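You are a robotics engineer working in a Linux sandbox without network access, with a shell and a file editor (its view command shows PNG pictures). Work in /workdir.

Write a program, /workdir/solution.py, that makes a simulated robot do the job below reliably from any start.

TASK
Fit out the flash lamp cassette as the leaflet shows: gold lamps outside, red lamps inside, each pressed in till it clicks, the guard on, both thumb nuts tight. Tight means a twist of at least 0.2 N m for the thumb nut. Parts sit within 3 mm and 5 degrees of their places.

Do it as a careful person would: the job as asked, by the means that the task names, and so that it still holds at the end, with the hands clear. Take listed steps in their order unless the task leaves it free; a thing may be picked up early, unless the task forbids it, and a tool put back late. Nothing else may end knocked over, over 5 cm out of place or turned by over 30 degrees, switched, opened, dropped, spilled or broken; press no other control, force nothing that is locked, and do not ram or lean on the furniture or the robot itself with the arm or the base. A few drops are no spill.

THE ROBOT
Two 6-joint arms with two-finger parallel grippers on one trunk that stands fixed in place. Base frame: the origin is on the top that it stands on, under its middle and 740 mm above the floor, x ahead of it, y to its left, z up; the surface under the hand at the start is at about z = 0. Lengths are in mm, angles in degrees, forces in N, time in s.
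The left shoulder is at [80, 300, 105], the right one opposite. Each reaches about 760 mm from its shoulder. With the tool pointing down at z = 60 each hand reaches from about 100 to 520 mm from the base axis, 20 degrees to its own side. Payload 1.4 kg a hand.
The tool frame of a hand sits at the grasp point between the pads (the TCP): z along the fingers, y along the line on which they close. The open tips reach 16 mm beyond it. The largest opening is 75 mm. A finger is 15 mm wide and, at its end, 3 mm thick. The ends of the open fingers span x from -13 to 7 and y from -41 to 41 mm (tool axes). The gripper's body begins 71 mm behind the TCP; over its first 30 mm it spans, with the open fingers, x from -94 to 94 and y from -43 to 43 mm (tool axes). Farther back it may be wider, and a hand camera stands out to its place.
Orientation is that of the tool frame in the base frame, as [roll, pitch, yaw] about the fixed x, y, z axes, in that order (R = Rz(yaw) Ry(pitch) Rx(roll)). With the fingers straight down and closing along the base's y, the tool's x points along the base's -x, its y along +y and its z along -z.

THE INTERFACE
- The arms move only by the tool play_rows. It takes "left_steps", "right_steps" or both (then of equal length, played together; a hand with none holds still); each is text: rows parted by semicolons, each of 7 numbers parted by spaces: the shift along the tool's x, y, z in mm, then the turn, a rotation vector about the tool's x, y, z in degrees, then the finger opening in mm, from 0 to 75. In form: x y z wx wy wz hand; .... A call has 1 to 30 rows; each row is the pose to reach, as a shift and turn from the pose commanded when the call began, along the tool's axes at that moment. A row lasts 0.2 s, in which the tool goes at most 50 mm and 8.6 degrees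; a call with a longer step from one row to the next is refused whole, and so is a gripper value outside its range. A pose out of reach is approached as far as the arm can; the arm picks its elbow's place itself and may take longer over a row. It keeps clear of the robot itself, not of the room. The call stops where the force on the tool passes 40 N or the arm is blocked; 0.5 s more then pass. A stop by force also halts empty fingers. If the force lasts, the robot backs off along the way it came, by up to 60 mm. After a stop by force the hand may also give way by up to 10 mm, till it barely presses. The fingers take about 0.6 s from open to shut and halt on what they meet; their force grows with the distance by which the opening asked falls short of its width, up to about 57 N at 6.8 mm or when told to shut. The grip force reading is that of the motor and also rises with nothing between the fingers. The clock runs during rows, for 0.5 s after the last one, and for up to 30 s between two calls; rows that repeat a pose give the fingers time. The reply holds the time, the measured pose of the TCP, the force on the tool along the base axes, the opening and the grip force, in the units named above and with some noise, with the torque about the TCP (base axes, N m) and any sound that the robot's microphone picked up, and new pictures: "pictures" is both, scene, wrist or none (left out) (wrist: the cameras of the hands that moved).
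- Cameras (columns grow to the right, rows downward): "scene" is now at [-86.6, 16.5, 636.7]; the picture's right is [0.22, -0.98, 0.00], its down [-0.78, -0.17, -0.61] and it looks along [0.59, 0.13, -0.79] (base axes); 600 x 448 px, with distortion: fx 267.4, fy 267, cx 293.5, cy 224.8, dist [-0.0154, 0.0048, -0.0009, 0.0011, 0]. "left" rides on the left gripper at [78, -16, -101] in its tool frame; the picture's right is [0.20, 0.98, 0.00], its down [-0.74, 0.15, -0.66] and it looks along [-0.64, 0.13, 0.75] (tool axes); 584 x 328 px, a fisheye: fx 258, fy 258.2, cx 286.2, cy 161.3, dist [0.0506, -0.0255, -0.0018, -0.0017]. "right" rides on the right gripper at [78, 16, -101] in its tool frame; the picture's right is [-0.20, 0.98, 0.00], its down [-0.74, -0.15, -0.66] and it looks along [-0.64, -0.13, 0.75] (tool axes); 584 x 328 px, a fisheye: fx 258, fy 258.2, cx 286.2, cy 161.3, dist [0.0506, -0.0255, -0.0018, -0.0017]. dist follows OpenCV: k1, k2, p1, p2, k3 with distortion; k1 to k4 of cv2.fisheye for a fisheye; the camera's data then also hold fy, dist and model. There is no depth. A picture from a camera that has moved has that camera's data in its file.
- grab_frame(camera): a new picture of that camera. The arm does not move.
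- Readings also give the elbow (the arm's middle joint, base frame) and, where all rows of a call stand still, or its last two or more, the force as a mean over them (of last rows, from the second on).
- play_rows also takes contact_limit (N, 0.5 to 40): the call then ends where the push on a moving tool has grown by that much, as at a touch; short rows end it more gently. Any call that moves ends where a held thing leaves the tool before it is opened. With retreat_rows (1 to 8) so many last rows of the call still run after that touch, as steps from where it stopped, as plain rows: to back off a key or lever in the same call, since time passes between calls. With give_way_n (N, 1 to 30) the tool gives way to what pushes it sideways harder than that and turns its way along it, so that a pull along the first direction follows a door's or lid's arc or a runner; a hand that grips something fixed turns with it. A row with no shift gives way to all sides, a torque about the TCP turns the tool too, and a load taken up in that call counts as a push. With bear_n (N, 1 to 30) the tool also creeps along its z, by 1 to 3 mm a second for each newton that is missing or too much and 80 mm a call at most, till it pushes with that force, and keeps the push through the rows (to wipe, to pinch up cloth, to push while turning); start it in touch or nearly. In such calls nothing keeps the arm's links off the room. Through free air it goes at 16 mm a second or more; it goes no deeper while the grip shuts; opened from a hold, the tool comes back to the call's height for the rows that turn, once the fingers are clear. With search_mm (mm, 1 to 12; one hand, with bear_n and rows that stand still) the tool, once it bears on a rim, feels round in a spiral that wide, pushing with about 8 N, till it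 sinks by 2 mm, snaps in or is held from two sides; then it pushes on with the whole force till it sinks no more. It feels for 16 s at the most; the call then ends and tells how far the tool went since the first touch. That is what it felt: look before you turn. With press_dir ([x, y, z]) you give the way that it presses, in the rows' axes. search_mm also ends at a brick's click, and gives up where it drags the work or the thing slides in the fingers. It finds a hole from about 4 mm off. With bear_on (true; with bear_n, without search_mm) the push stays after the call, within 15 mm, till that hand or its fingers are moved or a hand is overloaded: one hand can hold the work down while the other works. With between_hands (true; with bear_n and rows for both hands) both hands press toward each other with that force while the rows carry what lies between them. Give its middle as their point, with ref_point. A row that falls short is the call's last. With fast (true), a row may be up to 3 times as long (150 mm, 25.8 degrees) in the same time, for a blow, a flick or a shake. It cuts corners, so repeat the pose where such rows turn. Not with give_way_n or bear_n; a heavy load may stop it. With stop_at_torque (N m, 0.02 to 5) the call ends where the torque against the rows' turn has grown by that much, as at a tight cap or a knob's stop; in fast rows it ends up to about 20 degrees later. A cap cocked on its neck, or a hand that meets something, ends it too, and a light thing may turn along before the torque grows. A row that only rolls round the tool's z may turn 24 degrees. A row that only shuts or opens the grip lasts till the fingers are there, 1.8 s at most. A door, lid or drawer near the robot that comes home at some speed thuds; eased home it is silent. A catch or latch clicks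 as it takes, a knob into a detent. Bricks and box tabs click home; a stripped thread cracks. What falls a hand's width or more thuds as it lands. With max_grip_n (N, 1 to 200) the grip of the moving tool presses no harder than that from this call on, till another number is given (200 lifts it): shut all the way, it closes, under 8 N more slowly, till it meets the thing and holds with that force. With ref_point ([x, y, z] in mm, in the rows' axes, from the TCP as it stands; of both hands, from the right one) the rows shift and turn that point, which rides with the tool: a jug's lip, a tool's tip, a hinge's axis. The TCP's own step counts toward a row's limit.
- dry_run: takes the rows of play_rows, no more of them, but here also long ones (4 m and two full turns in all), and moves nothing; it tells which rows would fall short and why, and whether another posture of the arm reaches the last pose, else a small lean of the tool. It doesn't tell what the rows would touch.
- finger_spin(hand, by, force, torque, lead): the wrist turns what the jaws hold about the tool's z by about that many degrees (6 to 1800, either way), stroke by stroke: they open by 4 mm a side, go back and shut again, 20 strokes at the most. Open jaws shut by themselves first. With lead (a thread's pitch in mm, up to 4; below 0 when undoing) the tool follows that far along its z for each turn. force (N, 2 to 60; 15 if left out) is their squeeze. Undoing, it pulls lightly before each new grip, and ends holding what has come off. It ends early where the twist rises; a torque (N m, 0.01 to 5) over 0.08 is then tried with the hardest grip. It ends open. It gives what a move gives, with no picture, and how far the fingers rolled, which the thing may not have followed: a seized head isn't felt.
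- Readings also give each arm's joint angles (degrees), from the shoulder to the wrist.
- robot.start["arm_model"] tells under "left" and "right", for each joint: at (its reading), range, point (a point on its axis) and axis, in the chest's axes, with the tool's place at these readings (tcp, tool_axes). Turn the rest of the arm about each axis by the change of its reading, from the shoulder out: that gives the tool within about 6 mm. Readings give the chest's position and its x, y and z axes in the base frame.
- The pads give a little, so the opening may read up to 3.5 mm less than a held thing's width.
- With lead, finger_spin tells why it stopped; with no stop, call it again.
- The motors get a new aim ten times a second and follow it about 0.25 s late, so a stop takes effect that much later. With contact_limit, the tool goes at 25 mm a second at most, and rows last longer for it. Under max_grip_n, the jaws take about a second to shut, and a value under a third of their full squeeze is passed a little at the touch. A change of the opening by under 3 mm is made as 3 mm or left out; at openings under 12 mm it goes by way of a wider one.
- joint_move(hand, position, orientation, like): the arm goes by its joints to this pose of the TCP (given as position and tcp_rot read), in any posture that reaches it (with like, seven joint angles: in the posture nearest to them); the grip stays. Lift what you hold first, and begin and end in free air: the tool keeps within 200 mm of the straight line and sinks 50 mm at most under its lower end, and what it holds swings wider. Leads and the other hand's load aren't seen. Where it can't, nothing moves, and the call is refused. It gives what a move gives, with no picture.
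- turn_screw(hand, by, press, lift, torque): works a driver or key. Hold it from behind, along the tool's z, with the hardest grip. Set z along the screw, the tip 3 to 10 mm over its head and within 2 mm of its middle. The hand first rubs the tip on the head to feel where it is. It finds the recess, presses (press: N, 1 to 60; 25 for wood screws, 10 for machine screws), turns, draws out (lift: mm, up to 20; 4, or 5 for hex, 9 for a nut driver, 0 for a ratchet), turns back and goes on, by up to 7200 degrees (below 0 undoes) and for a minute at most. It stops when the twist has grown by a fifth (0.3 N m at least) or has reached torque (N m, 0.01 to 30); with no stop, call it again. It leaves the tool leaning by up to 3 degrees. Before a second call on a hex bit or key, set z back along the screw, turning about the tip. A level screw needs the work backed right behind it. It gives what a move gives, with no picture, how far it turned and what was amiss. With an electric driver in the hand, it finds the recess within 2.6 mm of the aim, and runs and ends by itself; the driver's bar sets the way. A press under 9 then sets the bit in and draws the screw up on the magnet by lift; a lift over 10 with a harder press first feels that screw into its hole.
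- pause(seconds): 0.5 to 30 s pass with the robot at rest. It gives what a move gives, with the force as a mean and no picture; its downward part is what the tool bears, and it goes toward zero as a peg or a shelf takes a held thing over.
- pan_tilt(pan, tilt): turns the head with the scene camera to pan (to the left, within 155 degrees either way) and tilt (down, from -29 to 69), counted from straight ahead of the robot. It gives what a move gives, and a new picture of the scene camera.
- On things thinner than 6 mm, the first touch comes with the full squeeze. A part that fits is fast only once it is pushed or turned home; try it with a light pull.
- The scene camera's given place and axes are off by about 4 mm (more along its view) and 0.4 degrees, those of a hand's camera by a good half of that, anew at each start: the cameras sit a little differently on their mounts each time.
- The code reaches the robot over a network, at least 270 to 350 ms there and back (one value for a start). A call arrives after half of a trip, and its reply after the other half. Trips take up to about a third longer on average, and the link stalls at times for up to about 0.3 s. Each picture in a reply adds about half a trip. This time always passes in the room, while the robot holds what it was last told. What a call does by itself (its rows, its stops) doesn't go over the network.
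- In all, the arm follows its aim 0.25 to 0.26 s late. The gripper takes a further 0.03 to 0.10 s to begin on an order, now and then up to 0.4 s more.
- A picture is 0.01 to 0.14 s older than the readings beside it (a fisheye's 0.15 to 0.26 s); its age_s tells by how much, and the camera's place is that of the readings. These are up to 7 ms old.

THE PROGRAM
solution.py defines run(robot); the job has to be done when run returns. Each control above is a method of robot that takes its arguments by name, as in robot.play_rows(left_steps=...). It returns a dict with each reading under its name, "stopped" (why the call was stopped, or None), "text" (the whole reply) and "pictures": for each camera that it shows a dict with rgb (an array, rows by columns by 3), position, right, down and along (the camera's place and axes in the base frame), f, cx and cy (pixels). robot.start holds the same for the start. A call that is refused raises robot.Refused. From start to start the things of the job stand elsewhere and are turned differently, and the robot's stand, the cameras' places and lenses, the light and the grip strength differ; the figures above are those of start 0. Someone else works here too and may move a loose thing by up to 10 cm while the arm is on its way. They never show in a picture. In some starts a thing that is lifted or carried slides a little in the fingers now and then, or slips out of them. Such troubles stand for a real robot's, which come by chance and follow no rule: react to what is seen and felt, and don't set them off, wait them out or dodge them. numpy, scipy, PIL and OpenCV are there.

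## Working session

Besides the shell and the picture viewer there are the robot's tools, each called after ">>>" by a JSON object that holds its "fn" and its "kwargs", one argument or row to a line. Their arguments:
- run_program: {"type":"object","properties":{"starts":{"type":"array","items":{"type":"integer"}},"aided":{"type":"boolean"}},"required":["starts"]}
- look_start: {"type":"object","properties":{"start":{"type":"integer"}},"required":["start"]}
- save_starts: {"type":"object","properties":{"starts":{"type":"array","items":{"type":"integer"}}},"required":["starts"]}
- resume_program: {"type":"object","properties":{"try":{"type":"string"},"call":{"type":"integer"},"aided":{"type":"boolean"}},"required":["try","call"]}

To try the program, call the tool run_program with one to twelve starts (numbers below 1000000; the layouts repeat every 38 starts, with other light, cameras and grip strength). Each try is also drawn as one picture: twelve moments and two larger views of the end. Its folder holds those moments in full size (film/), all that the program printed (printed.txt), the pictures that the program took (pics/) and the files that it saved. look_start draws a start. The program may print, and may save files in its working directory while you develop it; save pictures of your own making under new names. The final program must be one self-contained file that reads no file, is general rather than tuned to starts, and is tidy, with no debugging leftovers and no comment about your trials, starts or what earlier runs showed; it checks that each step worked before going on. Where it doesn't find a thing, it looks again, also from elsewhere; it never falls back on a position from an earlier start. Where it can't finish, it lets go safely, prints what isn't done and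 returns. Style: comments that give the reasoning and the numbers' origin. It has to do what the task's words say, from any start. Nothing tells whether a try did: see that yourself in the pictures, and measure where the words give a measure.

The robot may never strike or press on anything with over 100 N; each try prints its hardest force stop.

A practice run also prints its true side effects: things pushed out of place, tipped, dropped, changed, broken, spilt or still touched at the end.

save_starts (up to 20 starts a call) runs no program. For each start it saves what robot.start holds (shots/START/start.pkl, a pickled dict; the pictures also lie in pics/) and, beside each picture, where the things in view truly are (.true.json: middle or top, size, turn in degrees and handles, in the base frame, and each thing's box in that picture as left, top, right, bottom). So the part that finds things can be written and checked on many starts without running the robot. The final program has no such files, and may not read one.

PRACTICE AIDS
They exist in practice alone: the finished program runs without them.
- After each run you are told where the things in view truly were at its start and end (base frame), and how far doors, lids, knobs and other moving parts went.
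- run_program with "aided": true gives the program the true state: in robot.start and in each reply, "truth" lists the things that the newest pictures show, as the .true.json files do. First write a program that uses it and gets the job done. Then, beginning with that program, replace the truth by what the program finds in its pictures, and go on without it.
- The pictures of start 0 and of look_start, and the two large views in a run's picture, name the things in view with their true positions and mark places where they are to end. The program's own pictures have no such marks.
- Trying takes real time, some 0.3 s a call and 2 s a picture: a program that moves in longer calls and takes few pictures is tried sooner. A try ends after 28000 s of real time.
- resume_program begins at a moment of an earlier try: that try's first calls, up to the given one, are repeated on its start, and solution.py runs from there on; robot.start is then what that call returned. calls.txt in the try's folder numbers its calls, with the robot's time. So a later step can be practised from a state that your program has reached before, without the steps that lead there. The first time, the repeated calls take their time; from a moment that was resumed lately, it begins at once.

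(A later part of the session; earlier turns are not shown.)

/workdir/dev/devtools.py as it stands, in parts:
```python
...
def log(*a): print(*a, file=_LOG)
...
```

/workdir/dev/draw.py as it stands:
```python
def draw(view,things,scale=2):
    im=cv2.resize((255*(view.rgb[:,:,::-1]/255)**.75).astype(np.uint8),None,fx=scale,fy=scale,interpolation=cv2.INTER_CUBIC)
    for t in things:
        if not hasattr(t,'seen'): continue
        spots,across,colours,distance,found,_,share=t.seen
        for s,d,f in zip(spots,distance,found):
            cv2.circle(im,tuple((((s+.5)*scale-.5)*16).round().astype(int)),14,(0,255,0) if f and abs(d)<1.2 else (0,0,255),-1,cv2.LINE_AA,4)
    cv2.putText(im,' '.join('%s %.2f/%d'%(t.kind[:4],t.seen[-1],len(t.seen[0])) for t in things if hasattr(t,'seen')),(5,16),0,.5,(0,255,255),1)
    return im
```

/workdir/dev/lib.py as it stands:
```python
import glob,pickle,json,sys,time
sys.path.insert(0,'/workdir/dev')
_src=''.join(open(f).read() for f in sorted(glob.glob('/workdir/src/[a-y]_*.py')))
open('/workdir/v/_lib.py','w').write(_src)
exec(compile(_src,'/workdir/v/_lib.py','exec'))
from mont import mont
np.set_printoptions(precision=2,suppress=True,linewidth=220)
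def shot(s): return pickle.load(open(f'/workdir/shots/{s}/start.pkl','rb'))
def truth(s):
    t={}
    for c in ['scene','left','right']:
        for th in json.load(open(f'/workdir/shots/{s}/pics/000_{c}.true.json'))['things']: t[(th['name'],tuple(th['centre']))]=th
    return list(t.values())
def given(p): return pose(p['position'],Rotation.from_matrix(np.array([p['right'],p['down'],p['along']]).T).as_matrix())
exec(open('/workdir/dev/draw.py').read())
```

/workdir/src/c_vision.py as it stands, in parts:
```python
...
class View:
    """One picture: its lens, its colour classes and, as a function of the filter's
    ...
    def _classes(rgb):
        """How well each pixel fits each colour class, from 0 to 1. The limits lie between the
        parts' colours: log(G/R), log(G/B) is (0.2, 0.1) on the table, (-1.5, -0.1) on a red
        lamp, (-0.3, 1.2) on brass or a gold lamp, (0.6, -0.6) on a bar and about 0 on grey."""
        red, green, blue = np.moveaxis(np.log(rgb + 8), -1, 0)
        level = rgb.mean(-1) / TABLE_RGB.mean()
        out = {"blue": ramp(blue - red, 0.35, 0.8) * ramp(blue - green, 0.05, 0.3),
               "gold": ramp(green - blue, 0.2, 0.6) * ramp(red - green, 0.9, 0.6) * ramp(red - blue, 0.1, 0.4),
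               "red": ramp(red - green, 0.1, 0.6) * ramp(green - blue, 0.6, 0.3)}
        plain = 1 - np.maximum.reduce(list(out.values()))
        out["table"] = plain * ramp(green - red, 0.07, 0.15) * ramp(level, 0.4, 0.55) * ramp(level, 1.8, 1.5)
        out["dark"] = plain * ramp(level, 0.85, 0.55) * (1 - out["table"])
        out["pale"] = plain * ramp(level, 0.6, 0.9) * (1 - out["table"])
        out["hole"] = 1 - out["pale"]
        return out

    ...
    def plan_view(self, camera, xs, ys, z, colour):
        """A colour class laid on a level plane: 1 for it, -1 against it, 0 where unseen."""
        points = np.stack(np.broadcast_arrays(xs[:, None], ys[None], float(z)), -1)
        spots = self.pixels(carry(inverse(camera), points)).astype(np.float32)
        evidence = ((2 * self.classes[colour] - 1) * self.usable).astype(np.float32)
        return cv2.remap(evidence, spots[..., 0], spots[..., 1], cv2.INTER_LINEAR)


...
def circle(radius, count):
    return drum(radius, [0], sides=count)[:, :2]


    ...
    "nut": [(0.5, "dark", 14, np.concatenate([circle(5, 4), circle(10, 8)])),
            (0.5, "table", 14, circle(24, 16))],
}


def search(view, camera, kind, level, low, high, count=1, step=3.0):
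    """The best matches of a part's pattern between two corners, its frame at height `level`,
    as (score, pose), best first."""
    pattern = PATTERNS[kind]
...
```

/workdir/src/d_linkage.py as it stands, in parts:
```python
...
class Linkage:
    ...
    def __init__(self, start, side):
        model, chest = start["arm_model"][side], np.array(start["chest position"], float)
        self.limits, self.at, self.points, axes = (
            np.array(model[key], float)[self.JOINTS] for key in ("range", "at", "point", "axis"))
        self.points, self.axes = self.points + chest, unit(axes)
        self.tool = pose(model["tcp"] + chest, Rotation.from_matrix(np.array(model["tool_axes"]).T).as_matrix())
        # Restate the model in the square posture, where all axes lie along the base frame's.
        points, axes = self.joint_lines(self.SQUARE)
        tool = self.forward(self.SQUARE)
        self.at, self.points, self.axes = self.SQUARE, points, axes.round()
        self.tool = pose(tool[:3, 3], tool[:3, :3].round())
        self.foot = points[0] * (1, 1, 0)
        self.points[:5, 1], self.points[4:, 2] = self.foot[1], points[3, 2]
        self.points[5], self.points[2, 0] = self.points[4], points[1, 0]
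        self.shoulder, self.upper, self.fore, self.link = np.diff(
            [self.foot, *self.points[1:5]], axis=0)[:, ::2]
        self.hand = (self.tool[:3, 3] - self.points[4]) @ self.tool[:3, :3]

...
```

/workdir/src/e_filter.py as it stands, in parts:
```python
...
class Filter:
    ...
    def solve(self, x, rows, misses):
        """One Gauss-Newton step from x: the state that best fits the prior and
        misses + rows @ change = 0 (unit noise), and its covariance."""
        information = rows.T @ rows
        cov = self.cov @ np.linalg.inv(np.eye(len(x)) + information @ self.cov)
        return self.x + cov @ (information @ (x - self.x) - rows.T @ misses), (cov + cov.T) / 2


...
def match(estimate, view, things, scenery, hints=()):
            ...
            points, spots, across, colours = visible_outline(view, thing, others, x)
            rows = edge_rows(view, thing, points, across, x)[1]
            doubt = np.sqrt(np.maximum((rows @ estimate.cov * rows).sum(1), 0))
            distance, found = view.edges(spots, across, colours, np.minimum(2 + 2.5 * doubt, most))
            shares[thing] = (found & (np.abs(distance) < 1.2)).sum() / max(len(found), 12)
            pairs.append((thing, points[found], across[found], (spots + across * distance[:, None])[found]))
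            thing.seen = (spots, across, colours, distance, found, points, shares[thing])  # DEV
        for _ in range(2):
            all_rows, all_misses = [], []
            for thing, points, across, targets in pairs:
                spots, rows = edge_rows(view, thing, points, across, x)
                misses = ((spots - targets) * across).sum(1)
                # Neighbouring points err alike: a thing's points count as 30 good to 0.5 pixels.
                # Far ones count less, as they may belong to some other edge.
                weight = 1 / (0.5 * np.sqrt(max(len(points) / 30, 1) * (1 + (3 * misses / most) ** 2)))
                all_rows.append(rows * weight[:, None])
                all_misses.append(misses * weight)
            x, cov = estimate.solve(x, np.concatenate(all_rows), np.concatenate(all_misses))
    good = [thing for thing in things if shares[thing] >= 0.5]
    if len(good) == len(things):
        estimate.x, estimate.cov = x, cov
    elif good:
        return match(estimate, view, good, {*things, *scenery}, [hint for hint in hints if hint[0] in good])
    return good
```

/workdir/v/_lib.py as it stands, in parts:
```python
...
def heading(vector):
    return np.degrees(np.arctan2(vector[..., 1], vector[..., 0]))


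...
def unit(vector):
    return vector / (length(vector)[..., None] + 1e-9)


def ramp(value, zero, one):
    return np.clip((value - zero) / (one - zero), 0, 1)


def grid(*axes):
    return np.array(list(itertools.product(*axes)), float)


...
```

```bash
cd /workdir; grep -n -A32 "in hand \[" runs/013*/log.txt | sed -n '/nut /,$p' | cut -c1-260 | head -50; echo; tail -22 runs/014*/log.txt | cut -c1-250; cat dev/x5.py; head -c 1500 runs/016*/log.txt
```

```text
44-  pic 014 find nut 1.00/36
45-  [  65.1] l 14 [303.5 271.5  47.8] F [-0.7 -0.3 -1.1] w 49.6 g 0   
46-  pic 015 hover nut 1.00/48
47-  [  68.7] l 13 [304.7 270.3  20.7] F [-0.5 -0.4 -1. ] w 49.6 g 0   
48-  pic 016 down nut 0.48/56
49-miss [ 0.1 -0.8 -0.7  0.   0.2  0.1]
50-  [  70.9] l  5 [304.8 270.8  20.7] F [-0.4 -0.2 -0.1] w 25.9 g 54   
51-  pic 017 gripped nut 0.93/29
52:in hand [-1.4  0.6 22.7]
53-  [  73.3] l  7 [304.4 271.4  93.1] F [-0.3  0.2 -1.5] w 25.9 g 54   
54-  pic 018 lifted nut 1.00/31
55:in hand [-1.6  0.7 23.3] ([306.0, 264.0, 82.0], -12.0, 0, [72.0, 91.0]) [305.9 271.9  69.7]
56-  [  78.9] l 23 [418.3 195.  102.9] F [-0.1  0.3 -1.3] w 25.9 g 54   
57-  pic 019 over cass 0.83/179 guar 0.97/185 nut 1.00/32
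58:in hand [-1.5  0.7 23.3] to stud [-0.3 -3.5 25.8] ([421.0, 185.0, 94.0], 79.0, 0, [85.0, 104.0])
59-  [  82.5] l 12 [418.1 201.8  91.3] F [-1.8  1.  -1.8] w 25.9 g 55   
60-  pic 020 over cass 0.75/203 guar 0.93/203 nut 0.94/32
61:in hand [-1.5  0.6 23.3] to stud [-0.7  4.1 14.1] ([421.0, 193.0, 83.0], 79.0, 0, [74.0, 92.0])
62-  [  86.0] l 12 [418.8 201.5  82.6] F [ 0.   0.1 -1. ] w 25.9 g 54   
63-  pic 021 press0 cass 0.75/212 guar 0.91/200 nut 0.81/32
64:in hand [-1.5  0.7 23.4] to stud [-0.   3.7  5.3] ([421.0, 192.0, 74.0], 79.0, 1, [65.0, 83.0])
65-  [  88.7] l  8 [418.6 200.4  67.3] F [ 0.6 -0.   2.4] w 25.5 g 54 {'bear_n': 2}  
66-[]
67-  pic 022 press2 cass 0.77/225 guar 0.83/209 nut 0.59/32
68:in hand [-1.5  0.6 23.3] to stud [-0.2  2.9 -9.5] ([421.0, 192.0, 59.0], 79.0, 0, [50.0, 68.0])
69-  [  92.2] l 10 [419.2 200.3  66.8] F [ 0.8 -3.7  1.1] w 25.5 g 55 {'stop_at_torque': 0.15, 'fast': True}  
70-0 nut ([421.0, 192.0, 58.0], -102.0, 0, [49.0, 68.0]) [-0.04, -0.39, 0.1] [] turned [  5.    5.2   4.    2.1   1.7 179.4]
71-  pic 023 turned cass 0.16/199 guar 0.88/179
72-  [  94.2] l  3 [421.8 205.   67.5] F [ 1.5 -1.7  0.8] w 44.8 g 0   
73-  [  97.2] l 11 [421.8 205.5  64.9] F [ 2.1 -0.9  0. ] w 44.8 g 0 {'fast': True}  
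74-  [  98.8] l  3 [418.9 205.6  64.3] F [-0.1 -0.3  0.1] w 25.9 g 53   
75-  [ 102.8] l 10 [419.1 197.9  63.9] F [ 0.1 -2.9  0.3] w 25.9 g 54 {'stop_at_torque': 0.15, 'fast': True}  
76-1 nut ([421.0, 192.0, 58.0], 83.0, 0, [49.0, 67.0]) [0.13, -0.39, 0.04] [] turned [ 11.4   6.3   4.    4.7   1.6 179.6]
77-  pic 024 turned cass 0.29/189 guar 0.84/193
78-  [ 104.8] l  3 [420.8 201.3  64.8] F [ 1.2 -1.2 -0.4] w 44.8 g 0   
79-  [ 107.8] l 11 [421.8 205.8  70.3] F [ 4.1 -0.9  0.8] w 44.8 g 0 {'fast': True}  
80-  [ 109.6] l  3 [419.3 206.   69.7] F [ 0.7 -0.2  0.3] w 25.2 g 55   
81-  [ 114.0] l 10 [419.2 198.6  69.5] F [ 0.3 -3.6 -0.5] w 25.2 g 54 {'stop_at_torque': 0.15, 'fast': True}  
82-2 nut ([421.0, 192.0, 58.0], -85.0, 0, [49.0, 67.0]) [0.13, -0.02, 0.1] [] turned [ 11.1   6.5   3.3   4.3   2.1 179.7]
83-  pic 025 turned cass 0.33/193 guar 0.88/190
84-  [ 116.0] l  3 [421.3 203.7  70.5] F [ 0.4 -1.4 -0.9] w 45.1 g 0   
85-  [ 119.0] l 11 [420.9 205.8  69.2] F [ 1.3 -0.1 -0.5] w 45.1 g 0 {'fast': True}  
86-  [ 120.6] l  3 [419.2 206.5  69.1] F [ 1.6 -0.8  0.7] w 25.2 g 55   
87-  [ 124.6] l 10 [419.7 198.8  69. ] F [-1.1 -2.4  0.2] w 25.2 g 54 {'stop_at_torque': 0.15, 'fast': True}  
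88-3 nut ([421.0, 192.0, 57.0], 102.0, 0, [48.0, 66.0]) [-0.08, -0.47, 0.09] [] turned [ 11.2   6.    3.5   3.3   2.7 179. ]
89-  pic 026 turned cass 0.27/193 guar 0.88/191
90-  [ 126.5] l  3 [422.3 204.1  70.6] F [ 0.7 -1.1 -0.6] w 45.1 g 0   
91-  [ 129.5] l 11 [420.9 205.4  68.3] F [ 3.4 -0.8  0.7] w 45.1 g 0 {'fast': True}  
92-  [ 131.2] l  3 [419.  205.1  67.7] F [ 0.4 -0.2  0.1] w 25.5 g 54   
93-  [ 134.8] l 10 [419.6 199.9  67.5] F [ 1.8 -3.7 -0.3] w 25.2 g 54 {'stop_at_torque': 0.15, 'fast': True}  

235.6 3 roll -1.6 tq [0.18, -0.14, 0.46] None F [-0.03, -1.39, 0.49] [([422.0, 192.0, 53.0], 54.0)] [([421.0, 67.0, 27.0], -90.0)] [([422.0, 67.0, 50.0], -90.0)]  
237.3 3 roll -4.1 tq [0.15, -0.12, 0.52] None F [2.24, -2.2, 0.65] [([422.0, 192.0, 53.0], 52.0)] [([421.0, 67.0, 27.0], -90.0)] [([422.0, 67.0, 50.0], -90.0)]  
239.1 3 roll -6.6 tq [-0.05, 0.02, 0.49] None F [0.45, -1.47, 0.28] [([422.0, 192.0, 53.0], 50.0)] [([421.0, 67.0, 27.0], -90.0)] [([422.0, 67.0, 50.0], -90.0)]  
240.8 3 roll -8.8 tq [0.15, -0.27, 0.57] None F [-2.75, -0.67, 0.16] [([422.0, 192.0, 53.0], 48.0)] [([421.0, 67.0, 27.0], -90.0)] [([422.0, 67.0, 50.0], -90.0)]  
242.6 3 roll -11.4 tq [0.16, -0.3, 0.58] None F [3.14, -2.73, 0.61] [([422.0, 192.0, 53.0], 46.0)] [([421.0, 67.0, 27.0], -90.0)] [([422.0, 67.0, 50.0], -90.0)]  
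244.3 3 roll -14.1 tq [0.0, 0.05, 0.6] None F [-1.14, -1.15, 0.15] [([422.0, 192.0, 53.0], 44.0)] [([421.0, 67.0, 27.0], -90.0)] [([422.0, 67.0, 50.0], -90.0)]  
246.1 3 roll -16.7 tq [0.06, -0.25, 0.6] None F [2.18, -2.62, 0.87] [([422.0, 192.0, 53.0], 43.0)] [([421.0, 67.0, 27.0], -90.0)] [([422.0, 67.0, 50.0], -90.0)]  
247.8 6 roll -24.5 tq [0.09, -0.16, 0.24] None F [3.07, -3.06, 0.56] [([422.0, 192.0, 53.0], 43.0)] [([421.0, 67.0, 27.0], -90.0)] [([422.0, 67.0, 50.0], -90.0)]  
249.6 6 roll -29.6 tq [-0.03, 0.05, 0.35] None F [0.29, -2.15, 0.66] [([422.0, 192.0, 53.0], 43.0)] [([421.0, 67.0, 27.0], -90.0)] [([422.0, 67.0, 50.0], -90.0)]  
251.4 6 roll -34.2 tq [0.16, -0.29, 0.36] None F [3.05, -4.06, 1.95] [([422.0, 192.0, 53.0], 43.0)] [([421.0, 67.0, 27.0], -90.0)] [([422.0, 67.0, 50.0], -90.0)]  
253.1 6 roll -41.3 tq [-0.1, 0.0, -0.02] None F [3.07, -4.85, 0.9] [([422.0, 192.0, 53.0], 42.0)] [([421.0, 67.0, 27.0], -90.0)] [([422.0, 67.0, 50.0], -90.0)] stopped in row 3 (left hand): the held thing left the tool; the commanded pose is now the 
254.9 6 roll -46.9 tq [-0.09, 0.02, 0.04] None F [2.7, -1.17, 0.64] [([422.0, 192.0, 53.0], 42.0)] [([421.0, 67.0, 27.0], -90.0)] [([422.0, 67.0, 50.0], -90.0)]  
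256.7 6 roll -52.7 tq [-0.06, -0.01, 0.02] None F [2.46, -1.16, 0.29] [([422.0, 192.0, 53.0], 42.0)] [([421.0, 67.0, 27.0], -90.0)] [([422.0, 67.0, 50.0], -90.0)]  
258.4 6 roll -58.2 tq [-0.03, 0.06, 0.05] None F [3.02, -1.37, 0.65] [([422.0, 192.0, 53.0], 42.0)] [([421.0, 67.0, 27.0], -90.0)] [([422.0, 67.0, 50.0], -90.0)]  
260.2 6 roll -64.1 tq [-0.03, -0.04, -0.03] None F [2.76, -1.14, 0.66] [([422.0, 192.0, 53.0], 42.0)] [([421.0, 67.0, 27.0], -90.0)] [([422.0, 67.0, 50.0], -90.0)]  
261.9 6 roll -69.8 tq [-0.08, 0.0, 0.01] None F [2.72, -0.71, 0.74] [([422.0, 192.0, 53.0], 42.0)] [([421.0, 67.0, 27.0], -90.0)] [([422.0, 67.0, 50.0], -90.0)]  
263.7 6 roll -75.5 tq [-0.03, 0.0, 0.01] None F [2.9, -1.36, 0.41] [([422.0, 192.0, 53.0], 42.0)] [([421.0, 67.0, 27.0], -90.0)] [([422.0, 67.0, 50.0], -90.0)]  
265.5 6 roll -81.5 tq [-0.06, -0.04, 0.02] None F [1.46, -0.76, 0.42] [([422.0, 192.0, 53.0], 42.0)] [([421.0, 67.0, 27.0], -90.0)] [([422.0, 67.0, 50.0], -90.0)]  
267.2 6 roll -87.3 tq [-0.05, -0.03, -0.01] None F [3.67, -1.82, 1.03] [([422.0, 192.0, 53.0], 42.0)] [([421.0, 67.0, 27.0], -90.0)] [([422.0, 67.0, 50.0], -90.0)]  
269.0 6 roll -93.5 tq [-0.03, -0.02, 0.0] None F [1.48, -0.89, -0.03] [([422.0, 192.0, 53.0], 42.0)] [([421.0, 67.0, 27.0], -90.0)] [([422.0, 67.0, 50.0], -90.0)]  
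270.7 6 roll -99.4 tq [0.01, 0.01, 0.05] None F [2.8, -1.56, 0.39] [([422.0, 192.0, 53.0], 42.0)] [([421.0, 67.0, 27.0], -90.0)] [([422.0, 67.0, 50.0], -90.0)]  
272.9 0 roll -100.3 tq [0.12, 0.01, 0.0] None F [3.04, -2.7, 0.18] [([422.0, 192.0, 53.0], 42.0)] [([421.0, 67.0, 27.0], -90.0)] [([422.0, 67.0, 50.0], -90.0)]  


def run(robot):
    import re
    F=Filter(); rng=np.random.default_rng(1); out=[]
    for side in ('left','right'):
      a=Arm(robot,side,F)
      for k in range(130):
            z=rng.choice([18,18,50,90,130]); pitch=rng.uniform(-25,30); roll=rng.choice([0,0,rng.uniform(-15,15)]); dy=rng.uniform(-110,110); az=rng.uniform(-70,70)
            rs=np.arange(230,55,-6.); u=turn(Z*az)@X; o=np.ones(len(rs)); P=hand_pose(a.linkage.foot+np.outer(rs,u)+Z*z,o*(az+dy),o*pitch,o*roll)
            r=robot.dry_run(**{side+'_steps':'; '.join(' '.join('%.2f'%v for v in (*g,45)) for g in gap(a.command,P))})
            m=re.search(r'\(row (\d+): ([^;]*);',r['text'])
            out.append((side,P,a.linkage.solve(P),int(m[1])-1 if m else None,m[2] if m else '',(z,pitch,roll,dy,az)))
    pickle.dump(out,open('dry.pkl','wb'))
```

```bash
cd /workdir; cp -r src v/src_before_job; python3 - <<'E'
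import re
def sub(path, old, new):
    s=open(path).read(); assert s.count(old)==1,(path,old,s.count(old)); open(path,'w').write(s.replace(old,new))
sub('src/c_vision.py','''        out["dark"] = plain * ramp(level, 0.85, 0.55) * (1 - out["table"])
''','''        # Darkness goes on beyond 1, so that a black part still stands out from its shadow.
        out["dark"] = plain * np.maximum(2 * np.log(0.85 / (level + 0.01)), 0) * (1 - out["table"])
''')
sub('src/c_vision.py','''        evidence = ((2 * self.classes[colour] - 1) * self.usable).astype(np.float32)''',
'''        evidence = ((2 * np.minimum(self.classes[colour], 1) - 1) * self.usable).astype(np.float32)''')
sub('src/c_vision.py','''            (0.5, "table", 14, circle(24, 16))],
}''','''            (0.5, "table", 14, circle(24, 16))],
    # The leaflet's frame is at the middle of its foot, with y toward the robot.
    "leaflet": [(0.35, "table", 0, grid(range(-200, 201, 25), [14])),
                (0.20, "table", 0, grid((-230, 230), (0, -20))),
                (-0.25, "table", 12, grid(range(-200, 201, 25), [-6])),
                (-0.20, "table", 40, grid((-195, 195), (-21, -30)))],
}''')
sub('src/e_filter.py','''                all_rows.append(rows * weight[:, None])
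                all_misses.append(misses * weight)
            x, cov = estimate.solve(x, np.concatenate(all_rows), np.concatenate(all_misses))''',
'''                table = np.column_stack([rows, misses]) * weight[:, None]
                # Blur and gloss swell or shrink a whole outline by some 0.3 pixels: discount that.
                common = (1 - 1 / np.sqrt(1 + 0.3 ** 2 * weight @ weight)) / (weight @ weight + 1e-9)
                tables.append(table - common * np.outer(weight, weight @ table))
            table = np.concatenate(tables)
            x, cov = estimate.solve(x, table[:, :-1], table[:, -1])''')
sub('src/e_filter.py','''            all_rows, all_misses = [], []
''','''            tables = []
''')
sub('src/d_linkage.py','''        self.points, self.axes = self.points + chest, unit(axes)
''','''        self.limits[2, 0] = 28      # the elbow is straight at 14 degrees and hard to steer near that
        self.points, self.axes = self.points + chest, unit(axes)
''')
E
cat > dev/t31.py <<'E'
exec(open('/workdir/dev/lib.py').read())
for n in range(38):
    s=shot(n); p=s['pictures']['scene']; C=given(p); v=View(p,lambda x:C,None); t0=time.time()
    sc,f=search(v,C,'leaflet',0,(480,-450),(720,450),step=6)[0]
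    T=[t for t in truth(n) if t['name']=='leaflet']
    print(n,'%.2f'%sc,f[:2,3],'%.0f'%heading(f[:3,0]),[(np.array(t['centre'][:2])-96*np.array([-np.sin(np.radians(t['yaw'])),np.cos(np.radians(t['yaw']))])-f[:2,3],t['yaw']) for t in T],'%.2f'%(time.time()-t0))
E
python3 dev/t31.py
```

```text
0 0.84 [582. 162.] 94 [(array([19.06, 14.35]), -92.0)] 0.03
1 0.93 [618. 138.] 86 [(array([-9.47, -7.97]), -96.0)] 0.03
2 0.82 [612. 174.] 90 [(array([-4.94, 18.35]), -92.0)] 0.03
3 1.00 [600. -48.] 86 [(array([ 20.13, -12.98]), -93.0)] 0.03
4 0.96 [588. 180.] 92 [(array([9.01, 0.32]), -89.0)] 0.03
5 1.00 [540. 246.] 98 [(array([ 2.53, 13.97]), -84.0)] 0.03
6 0.79 [594.  36.] 88 [(array([-4.77, -2.3 ]), -94.0)] 0.03
7 0.96 [600. 156.] 96 [(array([2.06, 4.65]), -88.0)] 0.03
8 0.96 [570. 120.] 94 [(array([19.01,  9.32]), -89.0)] 0.03
9 1.00 [540. 138.] 96 [(array([ 8.13, 16.98]), -87.0)] 0.03
10 0.93 [558. 120.] 96 [(array([ 20.23, -11.7 ]), -86.0)] 0.03
11 0.84 [ 600. -288.] 88 [(array([ 17.13, -13.02]), -87.0)] 0.03
12 0.96 [570. 168.] 90 [(array([10.,  6.]), -90.0)] 0.03
13 1.00 [600.  -6.] 86 [(array([ 3.72, -1.3 ]), -97.0)] 0.03
14 1.00 [606.   6.] 92 [(array([-5.99, -6.68]), -89.0)] 0.03
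15 0.88 [636. 120.] 92 [(array([ 3., -9.]), -90.0)] 0.03
16 0.88 [594. 282.] 98 [(array([16.93, -0.36]), -82.0)] 0.03
17 0.94 [606. 138.] 90 [(array([-10.77, -26.7 ]), -86.0)] 0.03
18 0.92 [600. 114.] 84 [(array([ 14.23, -13.3 ]), -94.0)] 0.03
19 0.90 [594. 156.] 94 [(array([17.01, -4.32]), -91.0)] 0.03
20 0.77 [ 534. -114.] 76 [(array([ 88.37, 333.63]), -85.0)] 0.03
21 1.00 [630.  54.] 86 [(array([ 0.06, -1.65]), -92.0)] 0.03
22 1.00 [558.  66.] 90 [(array([12.,  2.]), -90.0)] 0.03
23 0.79 [612. 132.] 90 [(array([-12.,  -2.]), -90.0)] 0.03
24 0.87 [618.  12.] 90 [(array([ -8.63, -15.37]), -85.0)] 0.03
25 1.00 [540. 168.] 88 [] 0.03
26 1.00 [582. 168.] 80 [] 0.03
27 0.70 [480.  36.] 178 [(array([ 86., 236.]), -90.0)] 0.03
28 0.95 [630. 138.] 90 [(array([-4.77, -7.3 ]), -94.0)] 0.03
29 0.91 [594. 114.] 90 [(array([ 27.01, -15.32]), -91.0)] 0.03
30 0.89 [588. -84.] 84 [(array([  2., -21.]), -90.0)] 0.03
31 0.97 [552. 150.] 92 [(array([7.06, 4.65]), -88.0)] 0.03
32 0.96 [570.  72.] 90 [(array([ -8., -10.]), -90.0)] 0.03
33 0.86 [594. 138.] 90 [(array([ 8.23, 19.7 ]), -94.0)] 0.03
34 0.74 [594. -12.] 94 [(array([-9.87, -1.02]), -87.0)] 0.03
35 0.76 [618. 198.] 92 [(array([-3.,  6.]), -90.0)] 0.03
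36 1.00 [570.  24.] 90 [(array([ 2.06, -5.65]), -92.0)] 0.03
37 1.00 [600.  66.] 88 [] 0.03
```

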